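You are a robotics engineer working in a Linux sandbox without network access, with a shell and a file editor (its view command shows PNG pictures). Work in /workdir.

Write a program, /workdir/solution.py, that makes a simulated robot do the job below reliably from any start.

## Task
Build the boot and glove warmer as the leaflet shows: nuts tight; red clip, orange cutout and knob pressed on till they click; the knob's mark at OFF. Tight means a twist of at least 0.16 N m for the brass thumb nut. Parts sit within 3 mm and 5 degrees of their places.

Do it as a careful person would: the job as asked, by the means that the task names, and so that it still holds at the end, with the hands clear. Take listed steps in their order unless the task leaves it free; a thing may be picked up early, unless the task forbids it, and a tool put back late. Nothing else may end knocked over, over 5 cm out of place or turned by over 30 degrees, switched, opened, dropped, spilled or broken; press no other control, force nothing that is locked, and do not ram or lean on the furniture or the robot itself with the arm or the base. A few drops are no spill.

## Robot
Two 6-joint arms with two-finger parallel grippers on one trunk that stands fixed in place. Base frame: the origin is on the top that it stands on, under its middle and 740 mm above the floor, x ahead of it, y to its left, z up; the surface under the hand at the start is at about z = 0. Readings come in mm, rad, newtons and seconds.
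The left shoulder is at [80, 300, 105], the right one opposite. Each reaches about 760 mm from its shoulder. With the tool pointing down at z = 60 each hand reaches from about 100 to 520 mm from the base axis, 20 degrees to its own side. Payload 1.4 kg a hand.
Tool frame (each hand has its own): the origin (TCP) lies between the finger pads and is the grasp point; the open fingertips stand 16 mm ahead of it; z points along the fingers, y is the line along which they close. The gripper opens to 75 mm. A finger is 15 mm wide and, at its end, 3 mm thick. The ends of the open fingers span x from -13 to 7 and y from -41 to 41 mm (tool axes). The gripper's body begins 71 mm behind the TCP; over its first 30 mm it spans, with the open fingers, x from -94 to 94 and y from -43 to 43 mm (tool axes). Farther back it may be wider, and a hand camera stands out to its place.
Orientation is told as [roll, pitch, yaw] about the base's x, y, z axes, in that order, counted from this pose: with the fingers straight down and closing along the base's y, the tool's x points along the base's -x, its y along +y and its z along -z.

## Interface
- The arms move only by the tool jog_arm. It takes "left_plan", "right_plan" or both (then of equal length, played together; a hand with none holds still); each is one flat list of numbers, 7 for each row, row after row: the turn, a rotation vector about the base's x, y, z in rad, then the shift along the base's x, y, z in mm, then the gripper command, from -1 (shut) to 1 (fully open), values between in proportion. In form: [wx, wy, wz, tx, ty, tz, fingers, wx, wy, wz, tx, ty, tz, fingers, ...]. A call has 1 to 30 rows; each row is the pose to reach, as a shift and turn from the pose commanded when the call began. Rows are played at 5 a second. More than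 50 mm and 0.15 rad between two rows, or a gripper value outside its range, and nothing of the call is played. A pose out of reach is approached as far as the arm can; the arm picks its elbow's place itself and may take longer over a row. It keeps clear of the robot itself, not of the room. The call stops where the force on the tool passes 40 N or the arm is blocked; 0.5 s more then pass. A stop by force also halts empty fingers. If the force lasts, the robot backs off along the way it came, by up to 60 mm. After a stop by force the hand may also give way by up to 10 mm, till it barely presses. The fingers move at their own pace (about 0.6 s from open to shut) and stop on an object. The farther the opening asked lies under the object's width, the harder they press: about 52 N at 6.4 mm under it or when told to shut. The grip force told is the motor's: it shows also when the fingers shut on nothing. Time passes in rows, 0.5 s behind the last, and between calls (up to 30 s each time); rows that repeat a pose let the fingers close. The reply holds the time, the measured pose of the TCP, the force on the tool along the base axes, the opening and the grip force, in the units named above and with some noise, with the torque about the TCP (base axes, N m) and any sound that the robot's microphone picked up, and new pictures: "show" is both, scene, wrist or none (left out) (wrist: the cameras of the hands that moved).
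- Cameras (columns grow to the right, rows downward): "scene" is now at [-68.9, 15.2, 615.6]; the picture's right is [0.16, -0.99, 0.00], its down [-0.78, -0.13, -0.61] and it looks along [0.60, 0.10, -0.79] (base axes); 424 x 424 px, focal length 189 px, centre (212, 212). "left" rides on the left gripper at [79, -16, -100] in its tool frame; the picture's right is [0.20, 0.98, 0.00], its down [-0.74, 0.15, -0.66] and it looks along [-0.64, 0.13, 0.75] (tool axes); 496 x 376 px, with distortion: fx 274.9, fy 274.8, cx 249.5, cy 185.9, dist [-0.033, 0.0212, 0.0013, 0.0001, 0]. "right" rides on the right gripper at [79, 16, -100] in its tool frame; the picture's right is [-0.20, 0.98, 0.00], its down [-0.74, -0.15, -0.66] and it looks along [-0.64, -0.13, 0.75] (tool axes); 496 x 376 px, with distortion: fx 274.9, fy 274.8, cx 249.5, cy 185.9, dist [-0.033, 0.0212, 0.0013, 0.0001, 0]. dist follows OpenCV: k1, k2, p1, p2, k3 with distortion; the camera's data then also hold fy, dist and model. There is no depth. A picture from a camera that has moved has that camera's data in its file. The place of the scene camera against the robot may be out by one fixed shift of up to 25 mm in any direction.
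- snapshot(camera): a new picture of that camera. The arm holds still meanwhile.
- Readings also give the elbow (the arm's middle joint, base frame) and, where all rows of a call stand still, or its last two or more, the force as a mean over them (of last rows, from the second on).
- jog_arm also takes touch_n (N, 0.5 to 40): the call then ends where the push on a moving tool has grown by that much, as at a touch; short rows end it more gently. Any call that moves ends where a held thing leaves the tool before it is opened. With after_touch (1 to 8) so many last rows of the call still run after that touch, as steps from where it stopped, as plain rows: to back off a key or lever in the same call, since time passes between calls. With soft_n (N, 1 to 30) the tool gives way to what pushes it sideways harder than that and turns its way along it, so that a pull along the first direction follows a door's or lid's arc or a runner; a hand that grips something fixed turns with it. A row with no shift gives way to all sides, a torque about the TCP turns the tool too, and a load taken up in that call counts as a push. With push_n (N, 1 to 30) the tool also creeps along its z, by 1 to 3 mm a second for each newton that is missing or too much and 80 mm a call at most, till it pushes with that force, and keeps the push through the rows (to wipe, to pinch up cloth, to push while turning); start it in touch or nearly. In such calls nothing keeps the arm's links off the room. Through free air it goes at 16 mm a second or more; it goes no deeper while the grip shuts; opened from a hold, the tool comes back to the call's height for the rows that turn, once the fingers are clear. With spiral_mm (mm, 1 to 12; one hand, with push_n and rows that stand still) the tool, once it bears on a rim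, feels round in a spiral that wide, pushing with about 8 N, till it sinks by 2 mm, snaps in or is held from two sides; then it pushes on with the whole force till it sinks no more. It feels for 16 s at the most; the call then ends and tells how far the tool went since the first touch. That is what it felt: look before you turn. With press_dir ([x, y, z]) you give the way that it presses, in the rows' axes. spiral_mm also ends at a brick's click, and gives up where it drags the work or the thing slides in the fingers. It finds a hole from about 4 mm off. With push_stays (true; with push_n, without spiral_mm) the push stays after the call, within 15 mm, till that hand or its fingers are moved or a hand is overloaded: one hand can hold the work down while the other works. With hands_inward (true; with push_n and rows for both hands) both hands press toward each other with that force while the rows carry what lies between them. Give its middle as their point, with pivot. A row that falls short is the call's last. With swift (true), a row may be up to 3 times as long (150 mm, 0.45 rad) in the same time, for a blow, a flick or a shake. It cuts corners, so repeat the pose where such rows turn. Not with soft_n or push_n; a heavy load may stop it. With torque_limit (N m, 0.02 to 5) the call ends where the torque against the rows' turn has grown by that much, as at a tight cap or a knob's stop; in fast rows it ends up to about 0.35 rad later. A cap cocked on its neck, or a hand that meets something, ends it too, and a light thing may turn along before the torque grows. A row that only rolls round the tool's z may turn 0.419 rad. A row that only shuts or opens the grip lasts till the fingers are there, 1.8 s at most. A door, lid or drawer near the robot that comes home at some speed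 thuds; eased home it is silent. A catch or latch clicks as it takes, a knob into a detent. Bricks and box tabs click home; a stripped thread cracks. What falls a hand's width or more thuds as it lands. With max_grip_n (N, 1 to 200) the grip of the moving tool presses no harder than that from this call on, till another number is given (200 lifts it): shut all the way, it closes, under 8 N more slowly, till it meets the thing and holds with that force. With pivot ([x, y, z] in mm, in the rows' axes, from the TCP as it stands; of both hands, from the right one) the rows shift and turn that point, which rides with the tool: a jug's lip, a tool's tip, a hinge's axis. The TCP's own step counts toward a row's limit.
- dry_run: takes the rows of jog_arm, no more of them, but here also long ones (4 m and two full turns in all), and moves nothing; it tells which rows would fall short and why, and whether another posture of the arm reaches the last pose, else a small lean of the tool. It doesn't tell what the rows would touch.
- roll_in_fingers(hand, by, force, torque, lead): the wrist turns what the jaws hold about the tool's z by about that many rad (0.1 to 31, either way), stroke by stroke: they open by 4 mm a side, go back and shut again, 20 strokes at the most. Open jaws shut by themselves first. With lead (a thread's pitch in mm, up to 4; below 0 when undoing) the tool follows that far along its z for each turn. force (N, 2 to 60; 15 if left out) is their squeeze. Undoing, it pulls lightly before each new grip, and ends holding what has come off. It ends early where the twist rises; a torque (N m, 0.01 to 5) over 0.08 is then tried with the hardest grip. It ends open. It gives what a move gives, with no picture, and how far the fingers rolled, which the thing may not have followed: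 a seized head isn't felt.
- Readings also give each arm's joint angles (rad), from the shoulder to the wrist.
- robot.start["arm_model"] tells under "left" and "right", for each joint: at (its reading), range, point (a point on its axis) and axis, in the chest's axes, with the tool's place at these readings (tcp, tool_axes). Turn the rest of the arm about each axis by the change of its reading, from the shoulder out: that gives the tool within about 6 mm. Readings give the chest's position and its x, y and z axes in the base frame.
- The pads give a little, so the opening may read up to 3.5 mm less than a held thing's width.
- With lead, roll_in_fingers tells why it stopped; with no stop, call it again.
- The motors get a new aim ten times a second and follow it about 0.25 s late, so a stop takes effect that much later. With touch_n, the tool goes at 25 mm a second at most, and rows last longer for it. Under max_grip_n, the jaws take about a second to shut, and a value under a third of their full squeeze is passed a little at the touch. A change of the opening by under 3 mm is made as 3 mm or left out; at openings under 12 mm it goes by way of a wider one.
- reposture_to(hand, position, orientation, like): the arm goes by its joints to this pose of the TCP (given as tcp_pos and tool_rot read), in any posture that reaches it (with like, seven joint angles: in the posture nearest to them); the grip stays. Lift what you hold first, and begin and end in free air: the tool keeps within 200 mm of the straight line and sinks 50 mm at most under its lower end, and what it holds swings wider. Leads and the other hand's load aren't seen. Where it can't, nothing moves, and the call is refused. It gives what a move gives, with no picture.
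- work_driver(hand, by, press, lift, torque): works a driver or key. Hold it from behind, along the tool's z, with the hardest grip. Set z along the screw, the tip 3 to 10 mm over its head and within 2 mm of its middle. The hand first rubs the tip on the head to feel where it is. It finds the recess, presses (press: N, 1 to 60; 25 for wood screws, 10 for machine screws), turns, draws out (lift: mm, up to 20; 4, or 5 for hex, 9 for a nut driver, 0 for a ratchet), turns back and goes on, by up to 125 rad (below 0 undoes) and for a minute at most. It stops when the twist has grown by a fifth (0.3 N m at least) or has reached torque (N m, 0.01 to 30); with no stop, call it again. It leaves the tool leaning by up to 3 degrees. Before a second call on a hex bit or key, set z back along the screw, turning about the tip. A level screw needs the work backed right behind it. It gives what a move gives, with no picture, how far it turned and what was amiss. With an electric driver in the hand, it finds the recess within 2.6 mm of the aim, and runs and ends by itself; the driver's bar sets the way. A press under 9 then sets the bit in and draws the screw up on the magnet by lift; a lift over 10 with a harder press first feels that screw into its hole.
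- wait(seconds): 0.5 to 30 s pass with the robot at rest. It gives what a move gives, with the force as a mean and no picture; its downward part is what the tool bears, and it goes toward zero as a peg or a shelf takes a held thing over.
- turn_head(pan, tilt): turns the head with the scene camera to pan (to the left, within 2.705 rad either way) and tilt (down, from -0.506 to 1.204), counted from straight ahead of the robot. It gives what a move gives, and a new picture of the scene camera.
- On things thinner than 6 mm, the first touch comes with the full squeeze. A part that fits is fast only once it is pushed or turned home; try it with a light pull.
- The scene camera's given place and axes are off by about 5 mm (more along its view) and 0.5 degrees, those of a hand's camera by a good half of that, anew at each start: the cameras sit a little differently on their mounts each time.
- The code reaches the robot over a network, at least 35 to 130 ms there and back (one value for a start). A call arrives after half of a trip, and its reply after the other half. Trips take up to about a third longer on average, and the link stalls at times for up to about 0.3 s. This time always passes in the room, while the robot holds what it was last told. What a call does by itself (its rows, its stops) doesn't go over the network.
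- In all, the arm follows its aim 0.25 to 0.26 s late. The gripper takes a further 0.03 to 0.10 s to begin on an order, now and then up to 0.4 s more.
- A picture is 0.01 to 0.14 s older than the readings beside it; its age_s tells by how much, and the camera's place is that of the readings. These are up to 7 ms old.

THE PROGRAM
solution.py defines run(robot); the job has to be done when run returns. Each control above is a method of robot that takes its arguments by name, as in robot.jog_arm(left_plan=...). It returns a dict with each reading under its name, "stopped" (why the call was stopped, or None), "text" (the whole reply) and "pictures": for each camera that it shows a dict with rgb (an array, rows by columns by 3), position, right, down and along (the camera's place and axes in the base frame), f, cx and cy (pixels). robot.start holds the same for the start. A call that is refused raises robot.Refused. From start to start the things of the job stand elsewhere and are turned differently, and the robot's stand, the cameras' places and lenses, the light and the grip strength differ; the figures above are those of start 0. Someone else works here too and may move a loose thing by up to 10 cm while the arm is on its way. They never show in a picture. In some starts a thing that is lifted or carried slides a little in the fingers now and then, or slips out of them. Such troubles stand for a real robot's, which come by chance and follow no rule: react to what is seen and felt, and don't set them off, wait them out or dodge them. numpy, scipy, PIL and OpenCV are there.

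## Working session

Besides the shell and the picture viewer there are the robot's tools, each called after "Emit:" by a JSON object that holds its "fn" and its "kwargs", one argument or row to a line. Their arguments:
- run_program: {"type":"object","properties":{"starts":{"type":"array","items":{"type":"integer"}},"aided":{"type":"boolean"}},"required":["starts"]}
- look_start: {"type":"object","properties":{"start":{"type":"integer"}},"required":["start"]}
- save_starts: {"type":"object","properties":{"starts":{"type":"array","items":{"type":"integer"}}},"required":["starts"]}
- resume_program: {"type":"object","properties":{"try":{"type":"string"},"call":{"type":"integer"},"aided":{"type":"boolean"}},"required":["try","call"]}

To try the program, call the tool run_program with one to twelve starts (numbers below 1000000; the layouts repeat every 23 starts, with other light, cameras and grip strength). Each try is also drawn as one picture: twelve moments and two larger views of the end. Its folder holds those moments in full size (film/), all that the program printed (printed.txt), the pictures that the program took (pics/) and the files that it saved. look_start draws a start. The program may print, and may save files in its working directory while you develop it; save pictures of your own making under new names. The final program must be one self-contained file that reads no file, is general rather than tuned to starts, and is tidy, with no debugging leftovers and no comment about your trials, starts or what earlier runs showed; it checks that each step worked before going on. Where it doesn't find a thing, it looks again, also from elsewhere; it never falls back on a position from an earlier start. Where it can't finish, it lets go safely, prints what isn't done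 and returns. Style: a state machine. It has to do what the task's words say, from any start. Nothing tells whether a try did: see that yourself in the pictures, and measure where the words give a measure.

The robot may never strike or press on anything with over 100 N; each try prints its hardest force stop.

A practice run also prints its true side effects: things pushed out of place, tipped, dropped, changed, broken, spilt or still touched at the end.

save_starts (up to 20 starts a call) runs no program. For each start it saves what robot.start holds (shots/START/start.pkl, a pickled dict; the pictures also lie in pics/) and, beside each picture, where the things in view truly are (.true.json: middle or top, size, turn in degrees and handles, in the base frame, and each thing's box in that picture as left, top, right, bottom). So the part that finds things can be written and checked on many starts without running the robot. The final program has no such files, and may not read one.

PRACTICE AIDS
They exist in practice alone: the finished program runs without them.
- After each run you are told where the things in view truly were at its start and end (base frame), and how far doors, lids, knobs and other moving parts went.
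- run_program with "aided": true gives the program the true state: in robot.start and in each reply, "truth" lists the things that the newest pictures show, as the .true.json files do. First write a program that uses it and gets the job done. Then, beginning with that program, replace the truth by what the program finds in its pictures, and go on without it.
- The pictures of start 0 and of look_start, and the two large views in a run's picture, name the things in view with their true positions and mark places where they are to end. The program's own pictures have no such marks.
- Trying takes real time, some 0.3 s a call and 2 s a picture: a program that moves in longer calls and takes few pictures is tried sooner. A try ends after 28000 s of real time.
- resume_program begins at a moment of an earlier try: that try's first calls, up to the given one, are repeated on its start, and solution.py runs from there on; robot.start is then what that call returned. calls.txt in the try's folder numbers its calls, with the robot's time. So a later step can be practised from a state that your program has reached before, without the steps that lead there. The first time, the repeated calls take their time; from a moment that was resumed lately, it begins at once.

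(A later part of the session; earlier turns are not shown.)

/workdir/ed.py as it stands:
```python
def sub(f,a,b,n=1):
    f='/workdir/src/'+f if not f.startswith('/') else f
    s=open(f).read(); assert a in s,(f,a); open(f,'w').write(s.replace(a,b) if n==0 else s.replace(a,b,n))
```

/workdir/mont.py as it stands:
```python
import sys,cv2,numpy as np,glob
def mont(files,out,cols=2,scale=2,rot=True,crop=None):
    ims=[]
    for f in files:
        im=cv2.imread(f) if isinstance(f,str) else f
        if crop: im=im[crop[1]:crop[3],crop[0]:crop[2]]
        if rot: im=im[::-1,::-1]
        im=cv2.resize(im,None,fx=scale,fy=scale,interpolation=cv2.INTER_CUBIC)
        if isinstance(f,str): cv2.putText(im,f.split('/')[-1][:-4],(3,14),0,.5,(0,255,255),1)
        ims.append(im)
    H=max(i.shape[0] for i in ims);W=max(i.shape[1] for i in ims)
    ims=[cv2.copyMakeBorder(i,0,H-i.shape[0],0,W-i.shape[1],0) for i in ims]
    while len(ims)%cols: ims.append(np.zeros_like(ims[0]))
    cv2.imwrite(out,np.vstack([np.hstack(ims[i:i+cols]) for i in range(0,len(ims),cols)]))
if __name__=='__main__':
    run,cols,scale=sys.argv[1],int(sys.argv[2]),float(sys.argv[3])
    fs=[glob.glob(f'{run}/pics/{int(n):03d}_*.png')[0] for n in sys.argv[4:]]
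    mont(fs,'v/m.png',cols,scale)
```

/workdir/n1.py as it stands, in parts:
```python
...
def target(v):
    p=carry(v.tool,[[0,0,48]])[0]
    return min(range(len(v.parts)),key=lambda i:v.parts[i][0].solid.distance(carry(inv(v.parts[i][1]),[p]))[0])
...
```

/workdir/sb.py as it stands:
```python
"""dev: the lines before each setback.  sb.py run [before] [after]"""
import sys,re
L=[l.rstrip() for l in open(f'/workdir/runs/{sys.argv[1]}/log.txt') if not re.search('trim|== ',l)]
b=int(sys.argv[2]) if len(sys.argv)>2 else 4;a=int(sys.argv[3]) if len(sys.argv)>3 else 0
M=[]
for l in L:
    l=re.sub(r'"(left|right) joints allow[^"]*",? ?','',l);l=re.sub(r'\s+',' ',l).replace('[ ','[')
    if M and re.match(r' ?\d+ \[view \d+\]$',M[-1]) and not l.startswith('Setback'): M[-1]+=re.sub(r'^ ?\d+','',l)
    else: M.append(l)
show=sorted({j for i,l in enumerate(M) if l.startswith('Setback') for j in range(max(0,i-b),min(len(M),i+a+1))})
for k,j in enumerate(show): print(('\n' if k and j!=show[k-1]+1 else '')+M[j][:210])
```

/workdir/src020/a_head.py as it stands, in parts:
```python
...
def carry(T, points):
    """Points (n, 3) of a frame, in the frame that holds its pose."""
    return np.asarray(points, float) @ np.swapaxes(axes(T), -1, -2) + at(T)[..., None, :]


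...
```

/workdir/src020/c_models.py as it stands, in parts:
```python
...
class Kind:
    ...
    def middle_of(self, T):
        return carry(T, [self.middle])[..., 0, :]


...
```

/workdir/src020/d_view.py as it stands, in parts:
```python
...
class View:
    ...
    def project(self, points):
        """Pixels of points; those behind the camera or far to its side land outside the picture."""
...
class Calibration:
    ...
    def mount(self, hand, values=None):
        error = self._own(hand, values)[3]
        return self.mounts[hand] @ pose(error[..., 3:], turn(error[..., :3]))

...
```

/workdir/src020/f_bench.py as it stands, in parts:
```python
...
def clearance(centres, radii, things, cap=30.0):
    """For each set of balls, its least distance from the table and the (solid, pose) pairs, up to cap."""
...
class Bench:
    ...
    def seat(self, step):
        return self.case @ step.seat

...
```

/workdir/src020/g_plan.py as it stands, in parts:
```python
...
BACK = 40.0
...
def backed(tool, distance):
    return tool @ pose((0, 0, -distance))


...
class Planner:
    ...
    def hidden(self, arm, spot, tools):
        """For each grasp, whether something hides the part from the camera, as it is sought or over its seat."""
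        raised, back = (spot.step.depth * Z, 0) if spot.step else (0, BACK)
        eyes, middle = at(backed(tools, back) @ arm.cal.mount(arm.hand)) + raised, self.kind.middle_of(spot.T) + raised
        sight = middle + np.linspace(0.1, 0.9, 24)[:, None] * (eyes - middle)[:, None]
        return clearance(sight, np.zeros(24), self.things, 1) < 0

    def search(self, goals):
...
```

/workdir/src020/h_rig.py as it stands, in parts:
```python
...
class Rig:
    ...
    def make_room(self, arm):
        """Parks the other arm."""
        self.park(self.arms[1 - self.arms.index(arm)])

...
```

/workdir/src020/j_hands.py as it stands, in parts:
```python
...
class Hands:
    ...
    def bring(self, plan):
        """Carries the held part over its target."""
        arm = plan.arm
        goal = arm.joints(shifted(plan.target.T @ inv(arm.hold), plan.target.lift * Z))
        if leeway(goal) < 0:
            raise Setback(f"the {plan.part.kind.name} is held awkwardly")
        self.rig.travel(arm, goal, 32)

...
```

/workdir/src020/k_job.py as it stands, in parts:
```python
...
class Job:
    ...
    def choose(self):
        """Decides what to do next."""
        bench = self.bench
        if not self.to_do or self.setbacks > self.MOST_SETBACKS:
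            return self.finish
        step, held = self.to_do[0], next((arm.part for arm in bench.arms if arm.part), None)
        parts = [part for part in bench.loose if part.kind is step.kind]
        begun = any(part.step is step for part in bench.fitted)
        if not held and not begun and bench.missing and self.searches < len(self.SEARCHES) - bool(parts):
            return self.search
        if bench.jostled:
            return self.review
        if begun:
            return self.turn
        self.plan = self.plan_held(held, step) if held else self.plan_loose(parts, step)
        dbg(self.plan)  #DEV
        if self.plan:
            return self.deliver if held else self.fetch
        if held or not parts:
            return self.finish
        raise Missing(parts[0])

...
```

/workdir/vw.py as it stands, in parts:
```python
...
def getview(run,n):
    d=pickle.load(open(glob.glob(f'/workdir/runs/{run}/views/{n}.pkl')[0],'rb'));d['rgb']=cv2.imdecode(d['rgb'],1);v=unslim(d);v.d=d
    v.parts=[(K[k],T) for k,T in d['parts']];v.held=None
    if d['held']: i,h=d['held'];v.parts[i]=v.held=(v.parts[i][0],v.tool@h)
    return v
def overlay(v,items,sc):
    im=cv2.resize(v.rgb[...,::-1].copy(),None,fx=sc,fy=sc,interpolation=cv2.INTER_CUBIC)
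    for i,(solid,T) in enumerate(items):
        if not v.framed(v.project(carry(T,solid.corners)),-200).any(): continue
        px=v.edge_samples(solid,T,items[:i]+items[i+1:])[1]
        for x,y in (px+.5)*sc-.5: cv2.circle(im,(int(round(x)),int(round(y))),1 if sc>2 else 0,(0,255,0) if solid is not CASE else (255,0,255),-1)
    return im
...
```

```bash
cd /workdir && for s in 31 34 40; do echo "== $s"; awk '/Fitted the short pipe/{n++} n>=2' runs/020_start$s/log.txt | grep -E "seating|under|eased|Fitted|Setback" | grep -v "^Fitted the yellow" | cut -c1-110 | uniq | awk '!/under/ || (++c%3==0)' | head -40; done
```

```text
== 31
Fitted the short pipe.
 1368   eased [ 0.1  0.1  0.2 -0.3  0.5  0.5] [-0.7 -0.6  0.3]
 1372   under 0.79 154 [-0.  -0.1 -0.  -0.   0.1  0. ]
 1372   seating 0.78 134 [-0.4 -0.1 -0.   0.   0.2  0.5]
Fitted the long pipe.
 1429   eased [ 0.1  0.1  0.  -0.4 -0.8 -0.5] [-0.5  1.9 -1.5]
 1432   under 0.77 295 [ 0.  -0.   0.1 -0.  -0.1  0. ]
 1432   seating 0.93 147 [-0.2  0.2  0.   0.1 -0.1 -0.2]
Fitted the long pipe.
 1474   eased [ 0.2 -0.   0.3 -0.2  0.3  0.4] [ 0.1 -0.1  0.3]
 1478   under 0.94 30 [ 0.1  0.1 -0.  -0.   0.2  0.1]
 1478   seating 0.74 67 [-0.3 -0.4 -0.   0.   0.4 -0.7]
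 1517   eased [-0.2 -0.1 -0.1 -0.2 -0.9  0.4] [-2.6  1.4 -2.7]
 1520   under 0.96 32 [-0.1 -0.3  0.  -0.1  0.1  0.1]
 1520   seating 0.73 70 [ 0.3  0.7  0.   0.2 -0.5  0.5]
 1564   eased [ 0.1 -0.5  0.1  2.   1.2  0.9] [1.4 0.1 0.3]
 1568   under 0.86 48 [-0.5  0.5  0.  -0.   0.2 -0.1]
 1568   seating 0.79 72 [ 0.1  0.2 -0.1  0.3 -0.2  0.7]
Fitted the blue nozzle.
 1632   eased [-0.  -0.5  0.3  2.6  0.3  1.1] [ 4.2 -0.8  4. ]
 1635   under 0.88 47 [-0.1  0.7  0.   0.  -0.1 -0.2]
 1635   seating 0.83 72 [ 0.7  0.4 -0.   0.1 -0.3  1.3]
Fitted the blue nozzle.
== 34
Fitted the short pipe.
 1451   eased [-0.   0.  -0.   0.3 -0.9  0.1] [ 0.2 -0.5  1. ]
 1455   under 0.83 210 [ 0.  -0.1  0.  -0.  -0.  -0.1]
 1455   seating 0.79 145 [-0.4  0.  -0.  -0.1 -0.2 -0.6]
Fitted the long pipe.
 1498   eased [ 0.1  0.1  0.1  0.3 -0.5 -0.6] [-2.8  1.2 -1.9]
 1502   under 0.83 99 [ 0.  -0.1  0.  -0.1 -0.1 -0.1]
 1502   seating 0.82 146 [ 0.3  0.5  0.  -0.1 -0.1 -0.7]
Fitted the long pipe.
 1545   eased [ 0.1  0.2  0.1 -0.6  0.2  0.1] [-0.6  0.   0. ]
 1548   under 0.92 32 [-0.1 -0.5  0.  -0.   0.   0.1]
 1548   seating 0.75 68 [-0.1 -0.4 -0.1  0.2  0.3 -0.2]
 1588   eased [ 0.  -0.1  0.1  0.1  0.3 -0.2] [ 0.5  0.3 -1.3]
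 1592   under 0.95 34 [-0.2 -1.   0.  -0.1 -0.1  0. ]
 1592   seating 0.74 67 [ 0.1  0.  -0.   0.2  0.2  1.7]
 1631   eased [-0.2 -0.3  0.1  1.7 -0.6  0.6] [-2.2  0.2 -2.9]
 1635   under 0.89 46 [ 0.   0.5  0.  -0.  -0.4 -0.1]
 1635   seating 0.81 72 [ 0.6  0.3 -0.   0.3  0.   0.9]
Fitted the blue nozzle.
 1676   eased [-0.3  0.   0.1  0.5 -0.8  0. ] [ 3.9 -1.5  4.5]
 1680   under 0.95 45 [ 0.4  0.4  0.  -0.  -0.  -0.2]
 1680   seating 0.83 72 [-0.3 -0.9  0.1 -0.3 -0.   0.2]
Fitted the blue nozzle.
== 40
Fitted the short pipe.
 1247   eased [ 0.  -0.3  0.1  0.5  0.1 -0. ] [-1.8 -0.7 -1.3]
 1251   under 0.84 153 [ 0.  -0.2 -0.  -0.   0.1 -0.2]
 1251   seating 0.81 146 [-0.   0.7 -0.   0.  -0.  -0.4]
Fitted the long pipe.
 1283   under 0.75 91 [ 0.  -0.2 -0.  -0.   0.  -0.2]
 1336   under 0.78 90 [ 0.1 -0.1 -0.   0.   0.1 -0.2]
Setback: the long pipe didn't find its seat
 1403   under 0.07 37 [ 0.  -0.1 -0.  -0.  -0.1 -0.2]
 1436   under 0.06 89 [ 0.  -0.1 -0.  -0.   0.  -0.2]
Setback: the long pipe didn't find its seat
 1558   under 0.92 69 [ 0.  -0.1 -0.   0.   0.  -0.2]
 1603   eased [-0.1 -0.2 -0.2  0.7 -1.2  1.3] [ 2.4 -0.7  3.4]
 1607   under 0.85 128 [-0.  -0.1  0.   0.1 -0.  -0.2]
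 1607   seating 0.81 147 [ 0.1  0.4  0.  -0.1  0.   0.2]
Fitted the long pipe.
 1648   eased [ 0.  -0.1 -0.1 -0.9 -0.2  0.4] [-2.2  1.5 -2.8]
 1651   under 0.96 30 [ 0.1 -0.1 -0.  -0.  -0.   0. ]
 1651   seating 0.73 68 [-0.4 -0.7 -0.2 -0.   0.2  0.1]
 1693   eased [ 0.   0.2 -0.1 -0.1  0.6  0.5] [ 0.1 -0.9 -0.1]
 1697   under 0.95 33 [ 0.1 -0.3 -0.  -0.  -0.1  0. ]
 1697   seating 0.76 70 [-0.5  0.2 -0.  -0.   0.4  0.5]
 1740   eased [-0.1 -0.5  0.2  0.8  1.   1.4] [ 0.1 -1.1  0.4]
 1743   under 0.9 50 [-0.1  0.3  0.   0.1 -0.4 -0. ]
 1743   seating 0.86 72 [-0.2 -0.2 -0.1  0.1  0.3  1.2]
Fitted the blue nozzle.
 1782   eased [-0.1 -0.5  0.2  0.3 -0.2  1.4] [ 0.7  0.6 -0.6]
 1786   under 0.94 46 [-0.1  0.2  0.  -0.  -0.  -0.2]
 1786   seating 0.81 73 [-0.2 -0.   0.1  0.1  0.1  1.1]
Fitted the blue nozzle.
```

```bash
cd /workdir && awk '$1>=1255 && $1<=1445 || /Setback/' runs/020_start40/log.txt | grep -v "^ *[0-9]* *trim" | cut -c1-130 | head -90
```

```text
 1258   [view 629]
 1258   near ['0.84/128/0.90', '0.84/128/0.90', '0.85/127/1.00', '0.82/129/0.92', '0.06/107/0.97'] 0 0.92 [-0.5  0.6  0.  -2.  -2.
 1263   closed 30.8 32 [-0.6  0.7 -0.1 -0.9 -1.5 -6.2]
 1265   [view 635]
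 1265   hold 0.53 69 [ 0.2 -0.5 -0.1 -0.6 -0.2  0.8]
 1265   slid 0.71 104 [ 0.3  0.7 -0.3 11.3 -0.6 14.2]
 1265 == choose call 635
 1265 long pipe left c5.6 w32 t36>37 [143. 445.  14.]>[ 44. -54.  72.] hold[ 73.  -1. 104.]
 1265 == deliver call 635
 1270   [view 637]
 1270   case 0.81 59 [ 0.2 -0.   0.1 -0.8  0.5  0.6] sight 0.96 32
 1270   under 0.82 58 [ 0.  -0.2 -0.  -0.  -0.  -0.2]
 1270   hold 0.79 100 [-0.1  2.9  0.   2.2  0.4 -1.1]
 1276   [view 640]
 1276   case 0.83 85 [ 0.1 -0.2  0.2 -1.3 -0.5  0.1] sight 0.96 34
 1276   under 0.84 85 [ 0.  -0.2 -0.  -0.  -0.  -0.2]
 1276   hold 0.69 100 [-0.1  3.   0.1  2.3  0.5 -1.1]
 1276   slid 0.86 102 [ 0.   0.2 -0.1 -4.9  0.4 -3.4]
 1279   hover [ 0.4 -0.   0.1  0.8  1.9 24.8] [0. 0. 0.]
 1283   seek [ 0.1  0.  -0.4 -2.1  1.7 19.8] [-2.6  1.4  6. ]
 1283   [view 643]
 1283   case 0.76 92 [ 0.2  0.1  0.2 -3.6  0.4 -0.6] sight 0.92 36
 1283   under 0.75 91 [ 0.  -0.2 -0.  -0.   0.  -0.2]
 1283   hold 0.73 101 [-0.   0.2  0.   0.4  0.  -0.3]
 1283   touching [ 0.  -0.1 -0.4 -0.8  0.8 20. ]
 1287   hover [-0.1 -0.   0.2  0.7 -0.3 21.4] [0. 0. 0.]
 1290   seek [ 0.1 -0.  -0.3 -0.5  0.4 20. ] [-1.   0.7  6.2]
 1290   [view 646]
 1290   case 0.8 90 [ 0.2  0.1  0.2 -2.7  0.8 -0.8] sight 0.94 36
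 1290   under 0.8 91 [ 0.1 -0.1 -0.  -0.   0.  -0.2]
 1290   hold 0.72 102 [-0.   0.3  0.   0.1  0.1 -0.4]
 1290   touching [ 0.1  0.  -0.3 -1.3  0.1 20.4]
 1294   hover [ 0.   0.1 -0.  -0.2 -0.6 21.5] [0. 0. 0.]
 1297   seek [-0.1  0.3 -0.4 -1.3 -0.4 20.5] [1.2 0.5 7.1]
 1300   hover [ 0.2  0.5  0.   0.1  0.2 21.6] [0.3 0.4 0. ]
 1304   seek [-0.   0.2 -0.5 -1.6  0.3 20.1] [-2.2  2.1  4. ]
 1307   [view 652]
 1307   case 0.78 92 [ 0.2 -0.2  0.2 -1.   0.6  0.1] sight 0.96 37
 1307   under 0.78 93 [ 0.1 -0.1 -0.  -0.   0.  -0.2]
 1307   hold 0.85 101 [ 0.   0.4  0.   0.7 -0.1 -0.5]
 1310   hover [ 0.   0.7  0.1 -1.4  0.5 20.3] [-0.6 -0.1  0. ]
 1314   seek [ 0.2  0.5 -0.2 -2.3  0.9 18.9] [-1.   0.9  5.4]
 1317   hover [ 0.5  0.8 -0.1 -1.8  0.4 20.4] [ 0.7 -0.4  0. ]
 1320   seek [ 0.1  0.3 -0.5 -3.6  1.  19. ] [0.3 1.1 4.5]
 1323   hover [-0.   0.4 -0.1 -1.9 -0.5 20.4] [-0.2  0.9  0. ]
 1327   seek [-0.2  0.2 -0.5 -3.2 -0.5 19.4] [-0.6  0.9  3.3]
 1330   hover [-0.1  0.5  0.1 -1.9 -0.7 20.8] [-0.5 -0.9  0. ]
 1333   seek [ 0.2  0.3 -0.6 -2.4  1.7 19.7] [-1.3  1.2  2.6]
 1336   [view 662]
 1336   case 0.77 90 [ 0.2 -0.2  0.3 -1.1  0.9  0.4] sight 0.93 36
 1336   under 0.78 90 [ 0.1 -0.1 -0.   0.   0.1 -0.2]
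 1336   hold 0.7 106 [-0.3 -1.7  0.2 -1.5  0.4  0.8]
 1340   hover [ 0.2  0.4 -0.1  0.6  0.8 21.3] [1.  0.4 0. ]
 1344   seek [ 0.2  0.  -0.4 -1.4  1.5 20.4] [-1.2  2.   2.7]
 1347   hover [ 0.1 -0.1  0.1 -0.5  0.2 22.6] [-1.1  0.5  0. ]
 1350   seek [-0.2 -0.5 -0.6 -0.5 -0.1 21.4] [0.5 0.9 2.8]
 1353   hover [ 0.3  0.   0.  -0.   0.7 23.3] [ 0.5 -1.2  0. ]
 1357   seek [ 0.4  0.1 -0.2 -1.8  2.3 21.2] [ 0.3 -0.5  3. ]
 1360   hover [ 0.   0.3 -0.2 -0.2  0.8 23.6] [0.4 1.3 0. ]
 1363   seek [-0.1 -0.  -0.4 -1.9 -0.4 21.9] [0.1 0.5 3.3]
 1366   [view 672]
 1366   case 0.83 89 [ 0.3 -0.2  0.2 -1.2  0.3  0.3] sight 0.97 36
 1366   under 0.84 89 [ 0.1 -0.1 -0.  -0.   0.  -0.2]
 1366   hold 0.72 102 [-0.1  0.1  0.1 -0.2  0.1 -0.1]
 1370   hover [-0.6 -0.9  0.   0.5 -0.7 31.6] [-1.2 -0.7  0. ]
 1373   seek [ 0.1 -0.  -0.1 -1.8  1.7 20.7] [-0.9  2.   3. ]
 1376   hover [ 0.1  0.3 -0.2 -1.4  0.2 22.2] [ 1.5 -0.3  0. ]
 1380   seek [ 0.2  0.5 -0.5 -4.   1.  21. ] [ 0.5 -0.1  5.7]
Setback: the long pipe didn't find its seat
 1382 == choose call 677
 1393   [view 682]
 1393   case 0.78 583 [-0.4  0.3 -0.  -2.5  0.5  0.3] sight 0.84 310
 1393 == choose call 682
 1393 long pipe left c5.6 w32 t37>38 [ 41. -54. 101.]>[ 41. -53.  72.] hold[ 69.  -0. 101.]
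 1393 == deliver call 682
 1398   [view 684]
 1398   case 0.81 33 [-0.3 -0.  -0.2  1.  -1.1 -0.8] sight 0.91 36
 1398   under 0.81 33 [ 0.  -0.1 -0.  -0.  -0.  -0.2]
 1398   hold 0.61 103 [-0.1 -0.1  0.  -0.   0.2  0.4]
 1403   [view 687]
 1403   case 0.07 36 [-0.2  0.  -0.  -0.  -0.8 -0.8] sight 0.58 34
 1403   under 0.07 37 [ 0.  -0.1 -0.  -0.  -0.1 -0.2]
 1403   hold 0.3 103 [-0.2 -1.9  0.2 -0.4  0.   1.6]
 1403   slid 0.65 100 [ 0.6  1.1 -0.4  4.3 -1.7 -0.7]
 1407   hover [ 0.8 -2.5 -0.   8.1 11.7 39.6] [0. 0. 0.]
 1410   seek [ 0.5  0.1 -0.3 -2.9  8.7 24.6] [ 1.9  5.  11.7]
 1410   [view 690]
 1410   case 0.28 81 [-0.3  0.1 -0.  -0.2 -0.3 -1.1] sight 0.72 35
 1410   under 0.27 82 [ 0.  -0.1 -0.   0.1 -0.  -0.2]
 1410   hold 0.57 104 [-0.7 -2.   0.6 -3.4  1.6  1.6]
```

```bash
cd /workdir && python3 vw.py size=400 cols=3 020_start40 637 643 662 672 687 690; awk '$1>=1410 && $1<=1610 || /Setback/' runs/020_start40/log.txt | grep -E "==|long pipe|hover|Setback|closed|down" | cut -c1-130 | head -50; sed -n 1,20p vw.py
```

```text
Setback: the long pipe didn't find its seat
 1415   hover [ 1.3 -0.5 -0.   3.3  7.7 25.3] [0. 0. 0.]
 1423   hover [-0.3 -0.9  0.1  4.5 -1.3 26.9] [0. 0. 0.]
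 1430   hover [-0.9 -0.4  0.   3.1 -5.1 26.1] [0.3 0.4 0. ]
 1441   hover [ -2.   -1.    0.4   3.6 -10.8  27.3] [-0.6 -0.1  0. ]
 1447   hover [ -1.6  -0.6   0.4   3.5 -10.4  25.5] [ 0.7 -0.4  0. ]
 1454   hover [ -1.8  -0.6   0.2   2.8 -10.3  24.6] [-0.2  0.9  0. ]
 1460   hover [-1.4 -0.7  0.2  3.3 -9.4 25.5] [-0.5 -0.9  0. ]
 1472   hover [-1.   0.  -0.4  0.3 -6.1 24.5] [1.  0.4 0. ]
 1478   hover [-0.8 -0.3  0.1 -0.2 -4.2 24.4] [-1.1  0.5  0. ]
 1485   hover [-0.5  0.  -0.2  1.1 -4.6 23.8] [ 0.5 -1.2  0. ]
 1491   hover [-0.1 -0.4  0.1  1.5  1.2 25.6] [0.4 1.3 0. ]
 1502   hover [ 0.  -0.7  0.1  4.1 -0.5 25.3] [-1.2 -0.7  0. ]
 1508   hover [ 0.1 -0.2 -0.1  3.  -0.2 24. ] [ 1.5 -0.3  0. ]
Setback: the long pipe didn't find its seat
 1515 == choose call 725
 1520 == choose call 728
 1520 long pipe left c4.1 w32 t38>37 [ 43. -52.  95.]>[-250.  375.    0.] hold[ 75.  -1. 104.]
 1520 == deliver call 728
 1532   down [-0.6 -0.9  0.8  1.6 -0.8 -3.9]
 1535 == choose call 735
 1535 long pipe left c4.7 w32 t21>23 [-254.  382.    1.]>[ 41. -53.  72.] hold[ 43.  -0. 108.]
 1550   closed 30.4 32 [-0.3  0.4  0.3 -1.1 -0.9 -2.6]
 1552 == deliver call 745
 1567   hover [ 1.   1.  -0.7 -5.2  4.5 20.6] [0. 0. 0.]
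 1574   hover [ 0.5  0.6 -0.5 -3.3  2.7 21.4] [0. 0. 0.]
 1607 == choose call 773
"""dev: crops of logged views with overlays.  vw.py run n1 n2 ... [h=half] [raw=1]"""
import os;os.environ['OPENBLAS_NUM_THREADS']='1'
from data import *
from mont import mont
import sys
K={k.name:k for k in KIT}
def getview(run,n):
    d=pickle.load(open(glob.glob(f'/workdir/runs/{run}/views/{n}.pkl')[0],'rb'));d['rgb']=cv2.imdecode(d['rgb'],1);v=unslim(d);v.d=d
    v.parts=[(K[k],T) for k,T in d['parts']];v.held=None
    if d['held']: i,h=d['held'];v.parts[i]=v.held=(v.parts[i][0],v.tool@h)
    return v
def overlay(v,items,sc):
    im=cv2.resize(v.rgb[...,::-1].copy(),None,fx=sc,fy=sc,interpolation=cv2.INTER_CUBIC)
    for i,(solid,T) in enumerate(items):
        if not v.framed(v.project(carry(T,solid.corners)),-200).any(): continue
        px=v.edge_samples(solid,T,items[:i]+items[i+1:])[1]
        for x,y in (px+.5)*sc-.5: cv2.circle(im,(int(round(x)),int(round(y))),1 if sc>2 else 0,(0,255,0) if solid is not CASE else (255,0,255),-1)
    return im
def crop(v,items,p,half,size):
    sc=size/2/half;im=overlay(v,items,sc);h=size//2
```

View /workdir/v/m.png

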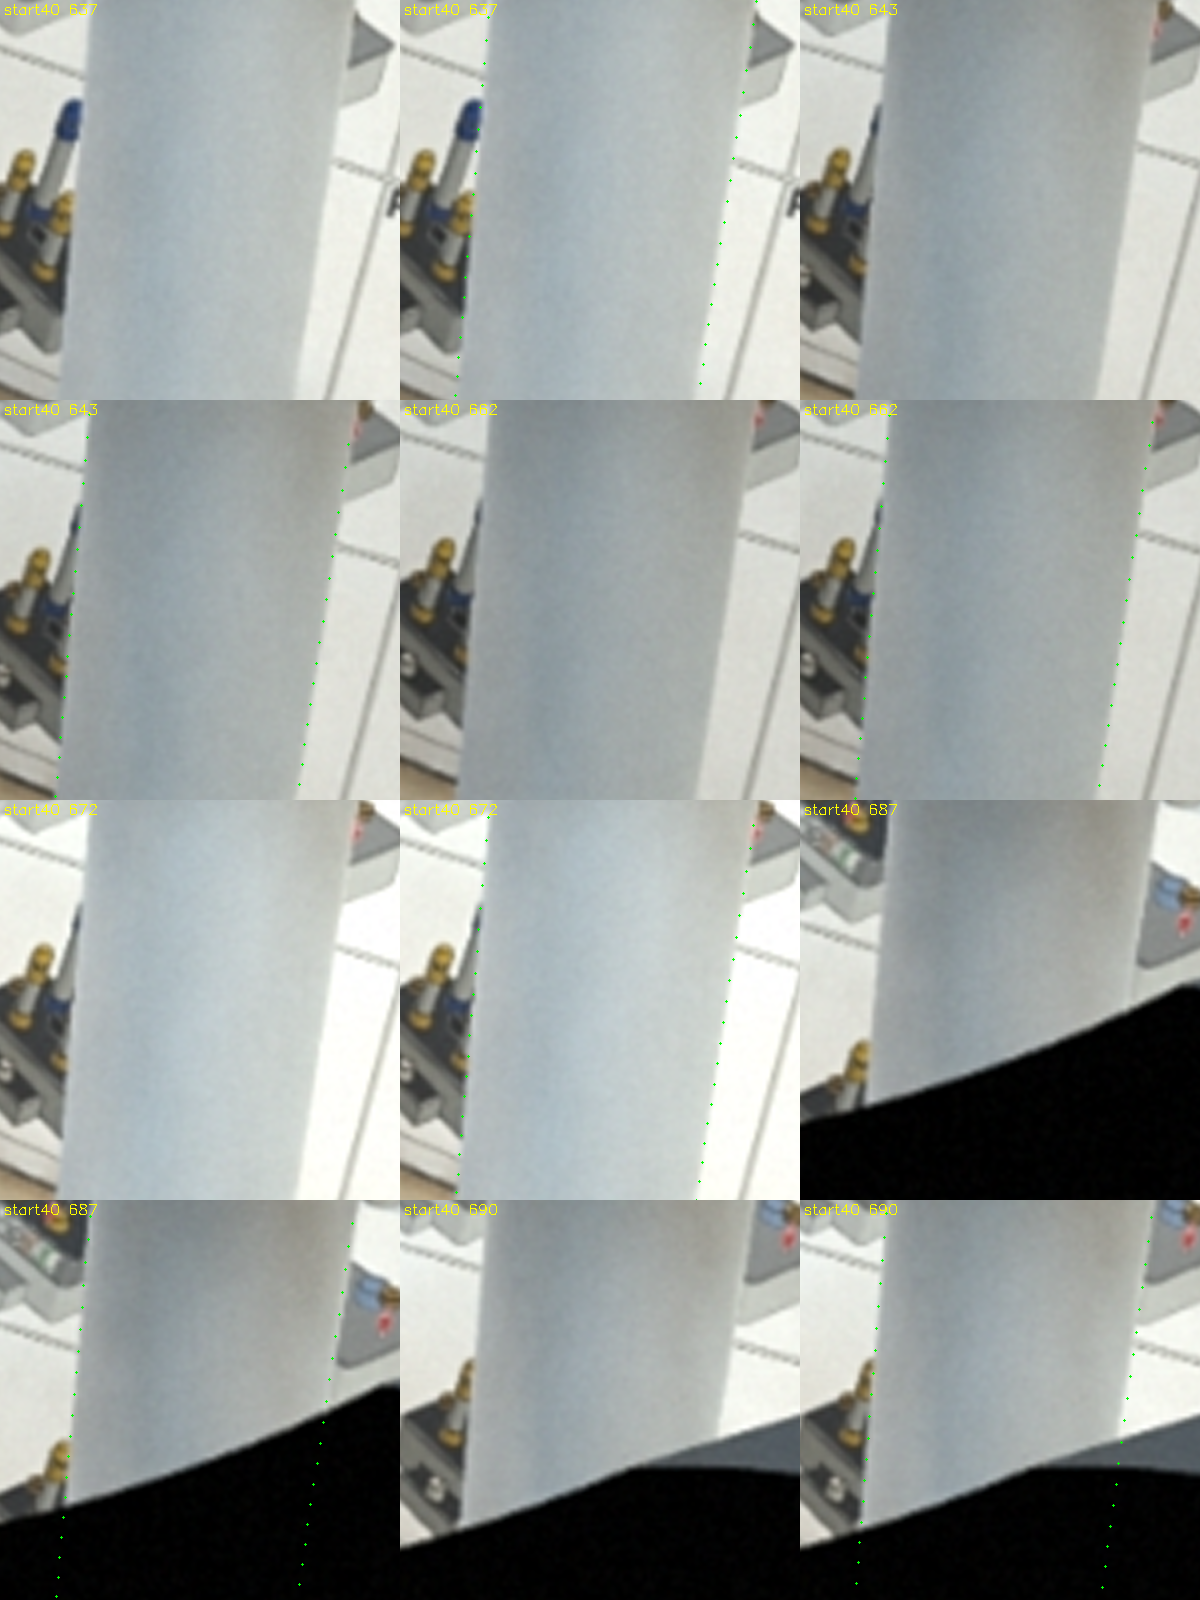

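```bash
cd /workdir && cat > fv.py <<'EOF'
from vw import *
run=sys.argv[1];ims=[]
for n in sys.argv[2:]:
    v=getview(run,n);im=overlay(v,v.parts+[(CASE,v.d['case'])] if False else [(k.solid,T) for k,T in v.parts]+[(CASE,v.d['case'])],1)
    cv2.putText(im,str(n),(4,14),0,.5,(0,255,255));ims.append(im)
while len(ims)%2: ims.append(ims[0]*0)
cv2.imwrite('v/m.png',np.vstack([np.hstack(ims[i:i+2]) for i in range(0,len(ims),2)]))
EOF
python3 fv.py 020_start40 635 643 672 687
```

```text
(no output)
```

View /workdir/v/m.png

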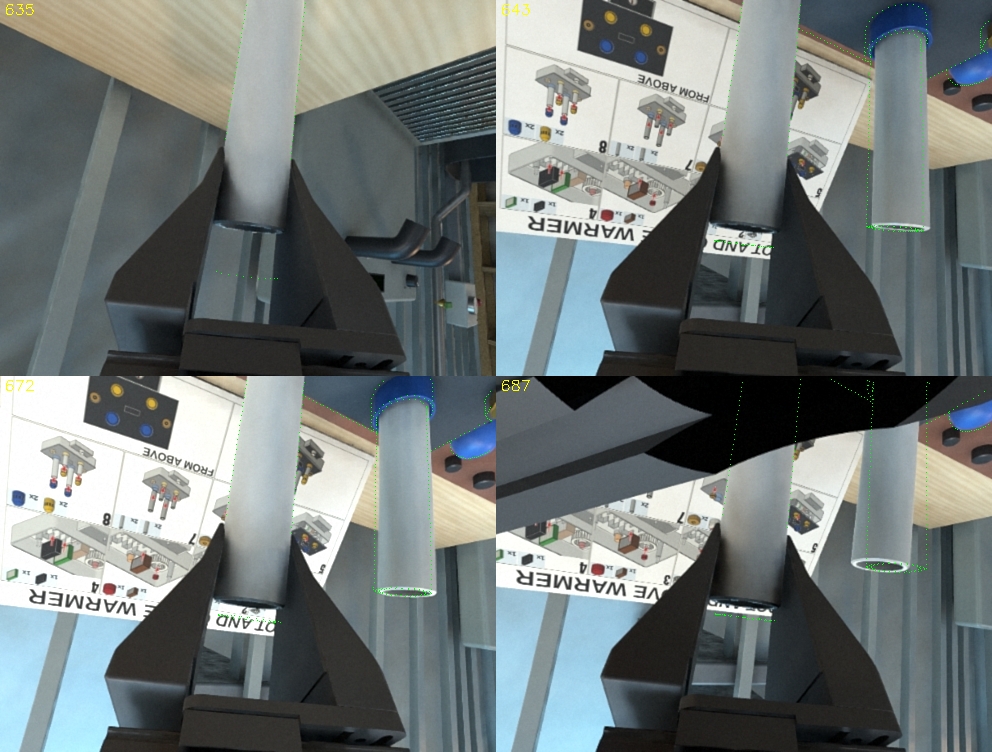

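```bash
cd /workdir && cat > hv.py <<'EOF'
import re,sys,glob,collections,numpy as np
R=collections.defaultdict(list)
for d in sorted(sum([glob.glob(f'runs/{r}_start*') for r in sys.argv[1:]],[])):
    plan=None;n=0
    for l in open(d+'/log.txt'):
        m=re.match(r' *\d+ (\D+) (left|right) c(\S+) w(\d+) t(\d+)>(\d+) .*hold\[(.*)\]',l)
        if m: plan=m;n=0
        if ' hover ' in l: n+=1
        if n and (l.startswith('Fitted') or l.startswith('Setback')):
            x,y,z=map(float,plan[7].split());p=np.array([x-79,y+16,z+100]);row=188+275*(p@[-.74,.15,-.66])/(p@[-.64,.13,.75])
            R[plan[1]].append((round(row),int(plan[6]),n,l[0]));n=0
for k,v in R.items():
    g=collections.defaultdict(list)
    for row,t,n,o in v: g[(row//20*20)].append(f'{n}{"!" if o=="S" else ""}')
    print(k,'; '.join(f"row{r}: "+' '.join(f'{a}x{b}' for a,b in sorted(collections.Counter(x).items())) for r,x in sorted(g.items())))
EOF
python3 hv.py 018 019 020; cat src/d_view.py | sed -n 1,110p
```

```text
orange cutout row120: 1x33 2x2; row140: 1x1
fan wheel row120: 1x6; row140: 1x30
heater row100: 1x17; row120: 1x16 2x3
red clip row140: 1x33 14!x2 2x2; row160: 1x1
dust filter row80: 4x1; row100: 1x5 2x2; row120: 1x22 1!x1 2x2 3x1; row140: 1x1
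charcoal filter row80: 1x1 1!x1 3!x1; row100: 1x14; row120: 1x15 2x3
deck row120: 14!x3; row140: 1x30 1!x2 14!x9 2x1
knob row140: 1x21 2x6 3x5
thumb nut row120: 1x1; row140: 1x53 1!x1 2x6; row160: 1x3
short pipe row20: 1x1; row40: 1x6; row60: 1x1; row80: 1x20; row100: 1x29; row120: 1x2; row160: 1x1; row180: 1x1; row200: 1x3
long pipe row-120: 1!x1; row-40: 1x10 14!x2; row0: 1x8; row20: 1x25 2x1; row40: 1x3; row80: 1x1; row180: 1x8 1!x1; row200: 1x6
yellow nozzle row120: 1x57 2x2; row140: 1x4; row180: 1x1
blue nozzle row100: 1x1 3x1; row120: 1x51 1!x1


# ---------------------------------------------------------------- pictures and edge fitting

def camera_of(picture):
    """The pose of a picture's camera as the robot reads it."""
    u, _, vt = np.linalg.svd(np.array([picture["right"], picture["down"], picture["along"]], float).T)
    return pose(picture["position"], u @ vt)


def direction_of(normals):
    """Which of eight directions each edge has in a picture."""
    return np.round(heading(normals) * 8 / np.pi).astype(int) % 8


class View:
    """A picture with the pose of its camera; for a hand's camera also the hand and its joint angles."""

    def __init__(self, picture, camera, hand=None, q=None, drift=None, tool=None, opening=0.0):
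        self.rgb, self.camera, self.hand, self.q, self.drift = picture["rgb"], camera, hand, q, drift
        self.focal = np.array([picture["f"], picture.get("fy", picture["f"])], float)
        self.centre = np.array([picture["cx"], picture["cy"]], float)
        self.lens = np.array(picture.get("dist", np.zeros(5)), float)
        self.size = np.array(self.rgb.shape[1::-1])
        self.opening, self.fingers = opening, None if tool is None else hand_solid(opening)
        self.tool_in_camera = None if tool is None else inv(camera) @ tool
        self.sighting = None

    @property
    def eye(self):
        return at(self.camera)

    @property
    def tool(self):
        return self.camera @ self.tool_in_camera

    def project(self, points):
        """Pixels of points; those behind the camera or far to its side land outside the picture."""
        local = (points - self.eye) @ axes(self.camera)
        flat = local[..., :2] / np.maximum(local[..., 2:], np.maximum(norm(local[..., :2])[..., None] / 3, 1e-3))
        x, y, r2 = flat[..., 0], flat[..., 1], (flat ** 2).sum(-1)
        k1, k2, p1, p2, k3 = self.lens
        skew = np.stack([2 * p1 * x * y + p2 * (r2 + 2 * x * x), p1 * (r2 + 2 * y * y) + 2 * p2 * x * y], -1)
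        return (flat * (1 + r2 * (k1 + r2 * (k2 + r2 * k3)))[..., None] + skew) * self.focal + self.centre

    def rays(self, pixels):
        pixels = np.asarray(pixels, float)
        flat = cv2.undistortPoints(((pixels - self.centre) / self.focal).reshape(-1, 1, 2), np.eye(3), self.lens)
        return unit(np.c_[flat[:, 0], np.ones(len(flat))] @ axes(self.camera).T).reshape(pixels.shape[:-1] + (3,))

    def on_plane(self, pixels, height):
        rays = self.rays(pixels)
        return self.eye + rays * (height - self.eye[2]) / np.minimum(rays[..., 2:], -1e-3)

    def framed(self, pixels, border=3):
        return ((pixels > border) & (pixels < self.size - 1 - border)).all(-1)

    def shows(self, points, others=()):
        """Which points are in the picture and hidden neither by the hand nor by the other (solid, pose) pairs."""
        seen = self.framed(self.project(points))
        for solid, T, slack in [(s, T, 0.1) for s, T in others] + (
                [(self.fingers, self.tool, -1.0)] if self.fingers else []):
            if seen.any():
                back = inv(T)
                seen[seen] = ~solid.hides(carry(back, points[seen]), carry(back, [self.eye])[0], slack)
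        return seen

    @property
    def grid(self):
        """The middles of the picture's blocks of 2 x 2 pixels."""
        return 2.0 * np.dstack(np.indices(self.size[::-1] // 2)[::-1]) + 0.5

    @cached_property
    def open_to_view(self):
        """For each block, whether it is well clear of the hand."""
        back, rays = inv(self.tool), self.rays(self.grid[::2, ::2])
        hidden = self.fingers.hides(carry(back, self.eye + 400 * rays.reshape(-1, 3)), carry(back, [self.eye])[0], -3.0)
        return ~hidden.reshape(rays.shape[:2]).repeat(2, 0).repeat(2, 1)

    @property
    @lru_cache(6)
    def slopes(self):
        smooth = cv2.GaussianBlur(self.rgb.astype(np.float32), (0, 0), 0.6)
        return cv2.Scharr(smooth, -1, 1, 0, scale=1 / 32), cv2.Scharr(smooth, -1, 0, 1, scale=1 / 32)

    @cached_property
    def grain(self):
        """The slope that mere noise has in this picture."""
        return max(0.8, float(np.median(np.sqrt((self.slopes[0][::4, ::4] ** 2).mean(-1)))))

    @property
    @lru_cache(1)
    def edge_maps(self):
        """Blurred edge strength for each of eight directions."""
        maps = []
        for angle in np.arange(8) * np.pi / 8:
            across = np.sqrt(((self.slopes[0] * np.cos(angle) + self.slopes[1] * np.sin(angle)) ** 2).mean(-1))
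            along = np.sqrt(((self.slopes[1] * np.cos(angle) - self.slopes[0] * np.sin(angle)) ** 2).mean(-1))
            strength = np.clip((across - along - self.grain) / (4 * self.grain), 0, 1).astype(np.float32)
            maps.append(cv2.GaussianBlur(strength, (0, 0), 2.0) - cv2.GaussianBlur(strength, (0, 0), 9.0))
        return np.array(maps)

    def edge_samples(self, solid, T, others=()):
        """Points, pixels and picture normals of a solid's visible edges, with their rates and blurs across them."""
        points, tangents, blurs = solid.edges(carry(inv(T), [self.eye])[0])
        points, tangents = carry(T, points), tangents @ axes(T).T
        seen = self.shows(points, others)
        points, tangents, blurs = points[seen], tangents[seen], blurs[seen]
        pixels = self.project(points)
        rates = (self.project(points[:, None] + 0.01 * np.eye(3)) - pixels[:, None]) * 100
```

```bash
cd /workdir && python3 - <<'EOF'
from ed import sub
sub('g_plan.py','''        """For each grasp, whether something hides the part from the camera, as it is sought or over its seat."""
        raised, back = (spot.step.depth * Z, 0) if spot.step else (0, BACK)
        eyes, middle = at(backed(tools, back) @ arm.cal.mount(arm.hand)) + raised, self.kind.middle_of(spot.T) + raised
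        sight = middle + np.linspace(0.1, 0.9, 24)[:, None] * (eyes - middle)[:, None]
        return clearance(sight, np.zeros(24), self.things, 1) < 0
''','''        """For each grasp, how badly the camera sees the part as it is sought or over its seat, from 0 to 1."""
        raised, back = (spot.step.depth * Z, 0) if spot.step else (0, BACK)
        cameras, middle = backed(tools, back) @ arm.cal.mount(arm.hand), self.kind.middle_of(spot.T)
        sight = middle + raised + np.linspace(0.1, 0.9, 24)[:, None] * (at(cameras) - middle)[:, None]
        framed = arm.lens.framed(arm.lens.project(carry(inv(cameras), [at(spot.T)])[:, 0]))
        return np.maximum(clearance(sight, np.zeros(24), self.things, 1) < 0, 0.3 * ~framed * bool(spot.step))
''')
sub('k_job.py','''        plan = self.plan
        self.hands.bring(plan)
        if not plan.target.step:''','''        plan = self.plan
        self.rig.make_room(plan.arm)
        self.hands.bring(plan)
        if not plan.target.step:''')
EOF
python3 sb.py 020_start35 5 8 | cut -c1-150
```

```text
Fitted the fan wheel.
 323 heater left c5.2 w56 t30>30 [92. -329. 6.]>[0. 5. 12.] hold[12. -0. 40.]
 328 [view 152] near ['0.85/86/0.38', '0.85/86/0.38', '0.84/86/0.37', '0.74/107/0.37', '0.29/107/0.30', '0.34/100/0.14'] 0 0.83 [-0.4 -0.5 -0.8 -0.5 -
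 335 closed 55.4 56 [-0.5 -0.3 0.1 1.8 -1.8 0.6]
 337 STOP ['stopped in row 5 (left hand): the held thing left the tool; the commanded pose is now the measured one'] [-0.9 0.9 0.8 0.9 0.2 0.4] [-0.9 
Setback: the left arm was stopped: stopped in row 5 (left hand): the held thing left the tool; the commanded pose is now the measured one
 344 [view 162] [view 164]
 351 [view 166] [view 170]
 365 [view 172] [view 174]
 370 case 0.69 375 [-0.1 -0.1 0.1 -0.1 -0.5 0.4] sight 0.71 436
 370 seating 0.7 36 [0.5 -0.5 0.2 -0.1 -0.1 -4.6]
 370 case 0.78 180 [-0. -0.2 0. 0.2 -0. -0. ] sight 0.81 242
 370 seating 0.0 0 [0. 0. 0. 0. 0. 0.]
 370 case 0.94 232 [0.2 -0. -0. 0. 0.2 0.3] sight 0.93 265

 370 heater left c9.3 w56 t45>45 [81. -321. 18.]>[-205. -255. 0.] hold[-21. -0. 36.]
 387 [view 178] near ['0.82/107/0.87', '0.82/107/0.87', '0.80/89/0.87', '0.26/107/0.44', '0.77/107/0.86', '0.13/100/0.38'] 0 0.91 [0.5 0.5 0.5 -0.4 0.
 393 closed 55.4 56 [-0.6 -0.3 0.2 2.4 -2.1 1.9]
 394 [view 184] hold 0.89 52 [-0.1 -0.5 -0.1 -1.3 -0. -0.6]
 401 STOP ['stopped in row 23 (left hand): the held thing left the tool; the commanded pose is now the measured one'] [-0.9 0.4 1.9 1. -0.8 1.4] [-0.9
Setback: the left arm was stopped: stopped in row 23 (left hand): the held thing left the tool; the commanded pose is now the measured one
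 407 [view 190] [view 192]
 415 [view 194] [view 197]
 428 [view 199] case 0.72 808 [0.1 -0.3 -0. 0.2 0. 0.3] sight 0.73 893
 428 seating 0.36 58 [-2.1 1.5 1.5 0.2 0.1 2.5]
 428 case 0.85 214 [0. -0.3 -0.1 0.3 0.1 0.5] sight 0.83 331
 428 seating 0.0 0 [0. 0. 0. 0. 0. 0.]
 428 case 0.98 38 [-0. -0. -0. -0.2 -0.1 0. ] sight 0.86 158
 428 seating 0.0 0 [0. 0. 0. 0. 0. 0.]
```

```bash
cd /workdir && python3 sb.py 020_start26 6 6 | cut -c1-150; echo; python3 sb.py 020_start25 7 5 | cut -c1-150; echo; python3 sb.py 020_start34 9 9 | tail -20| cut -c1-150
```

```text
 739 seating 0.62 183 [0.3 0.4 -0. -0.1 0. 0. ]
Fitted the fan wheel.
 739 heater right c4.5 w56 t15>15 [134. -268. 6.]>[0. 5. 12.] hold[6. -0. 41.]
 750 [view 289] near ['0.80/107/0.44', '0.80/107/0.44', '0.74/107/0.39', '0.78/107/0.44', '0.30/129/0.22', '0.24/129/0.23'] 0 0.82 [0.5 0.1 0.5 -0.5 0
 756 closed 55.4 56 [-0.1 -0. 0.1 0.3 1.3 0.2]
 757 [view 295] hold 0.97 91 [0.3 -1.1 0.2 -1.1 -0.2 -0.3]
Setback: the heater is held awkwardly
 770 [view 300] case 0.72 1244 [0. -0.3 -0.1 0. -0.1 -0.5] sight 0.74 1403
 770 heater right c7.3 w56 t15>14 [133. -267. 36.]>[-205. -165. 0.] hold[6. -0. 41.]
 781 [view 302] hold 0.93 91 [0.3 -1.1 0.2 -1.2 -0.2 -0.2]
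 783 down [0.4 -0.4 0.1 0.3 2.2 -2. ]
 787 [view 307] near ['0.78/107/0.54', '0.91/107/0.54', '0.74/107/0.54', '0.60/107/0.52', '0.22/107/0.24', '0.46/129/0.34'] 1 0.94 [-0.2 -0.2 -0.1 -2.
 787 heater left c3.4 w24 t8>8 [-207. -169. 0.]>[0. 5. 12.] hold[3. -0. 40.]

 1391 push 16 [-1.9 -0.6 -0.1 6.2 -9.1 -1.4] [1. -0.9 12.6] []
 1392 push 20 [-1.3 -0. -0. 5.4 -8.1 -4.2] [1.6 -1.4 18.1] []
 1394 push 20 [-1.2 0.1 -0. 5.6 -8. -4. ] [0.3 -0.5 17.5] []
 1396 eased [-2.1 -1.1 -0.3 6.5 -9.5 2.8] [4.1 -3. 3.5]
 1399 [view 734] case 0.74 4 [-0.1 -0. -0. 0.1 -0.7 0.3] sight 0.96 58
 1399 under 0.36 80 [-0.5 0.3 -0. -0.1 -0.1 -0.2]
 1399 seating 0.44 74 [-0.7 -1.1 0.1 -0.1 0. 2.6]
Setback: the blue nozzle doesn't sit right
 1406 [view 738] case 0.84 433 [-0.2 -0.3 -0.1 0.9 -1.2 -0.5] sight 0.84 176
 1406 blue nozzle right c5.8 w40 t37>38 [40. -51. 209.]>[40. -51. 206.] hold[15. -0. 30.]
 1420 [view 743] case 0.81 51 [-0.2 -0.1 -0.1 1. -1.2 -0.6] sight 0.85 53
 1420 under 0.11 40 [-0.5 0.6 -0. -0.1 -0.1 -0.2]
 1420 seating 0.26 73 [0.2 -0.2 -0.1 0. -0.1 3.5]
 1420 near ['0.26/73/1.00', '0.48/67/1.00', '0.48/66/1.00', '0.53/67/1.00', '0.23/154/0.94'] 1 0.64 [0.6 0.3 -0. 5.3 -13.6 -0.5]
Setback: the blue nozzle has moved
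 1422 blue nozzle left c6.4 w40 t44>45 [46. -65. 208.]>[40. -51. 206.] hold[18. -0. 28.]
 1432 [view 748] near ['0.85/60/0.94', '0.84/60/0.96', '0.83/60/0.93', '0.42/74/0.86', '0.34/62/0.57'] 0 0.9 [-0.2 0.7 0. 2.1 0.2 -0.4]
 1437 closed 38.7 40 [0.7 0.9 -0.3 -1.1 -0.1 -10.2]
 1439 [view 754] hold 0.79 52 [-0.2 0.5 0.2 0.6 0.3 -0.7]
 1439 blue nozzle left c4.4 w40 t43>45 [45. -63. 232.]>[-25. 270. 6.] hold[11. 0. 20.]


 718 hover [-0.3 0.4 0.3 -0.5 -1.1 22.9] [0. 0. 0.]
 721 seek [-0.1 0.6 -0.2 -0.6 -0.5 14.1] [-0.1 0.3 -2.3]
 723 lower [-0.1 0.5 0.1 -0.1 -0.8 2.4] [1.4 0.8 -2.5]
 725 lower [-0.2 0.1 0.2 0.4 -0.6 0.6] [2.9 -2.2 2.8]
 726 STOP ['stops so far: 1, the hardest at 40 N', 'stopped in row 2 (left hand): the force on the tool passed its limit at 40 N (the readings are fro
 726 push 4 [-0.1 -0.5 0.1 3.4 -0.8 1.1] [-0.6 0.9 -1. ] []
 728 eased [0. -0.4 -0.1 2.4 -0.2 -0.1] [-1.4 1.1 -2.8]
 731 [view 339] case 0.82 162 [-0.7 -1.7 -0.3 0.7 -2.9 -0.7] sight 0.61 227
 731 seating 0.32 336 [-0.5 -1. 0.8 1.5 0.1 0.8]
Setback: the deck doesn't sit right
 738 [view 343] case 0.75 345 [-0.2 0.1 -0.7 2.9 2.4 -1.6] sight 0.55 444
 738 deck left c3.2 w14 t7>8 [1. -3. 66.]>[4. -0. 66.] hold[1. -0. 27.]
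 745 [view 346] case 0.86 117 [0. -0.2 -0.1 -1. -0.8 -0. ] sight 0.81 192
 745 seating 0.77 347 [-0.3 0.1 0.3 -0.1 -0.1 -0. ]
 750 closed 15.6 14 [0.2 0.3 0.1 -0.8 0.5 -0.7]
 750 [view 351] case 0.72 103 [-0. -0.1 0.1 -0.9 -0.6 -0. ] sight 0.72 164
 750 hold 0.64 312 [-0.5 0.1 0.2 -0.7 0.3 -0.3]
 752 push 4 [-0.1 0. 0.3 0.8 -0. 0.1] [2.3 -1.3 2.6] []
 754 eased [-0.1 -0. 0.3 0.7 -0.1 0.3] [1.3 0.2 0.2]
```

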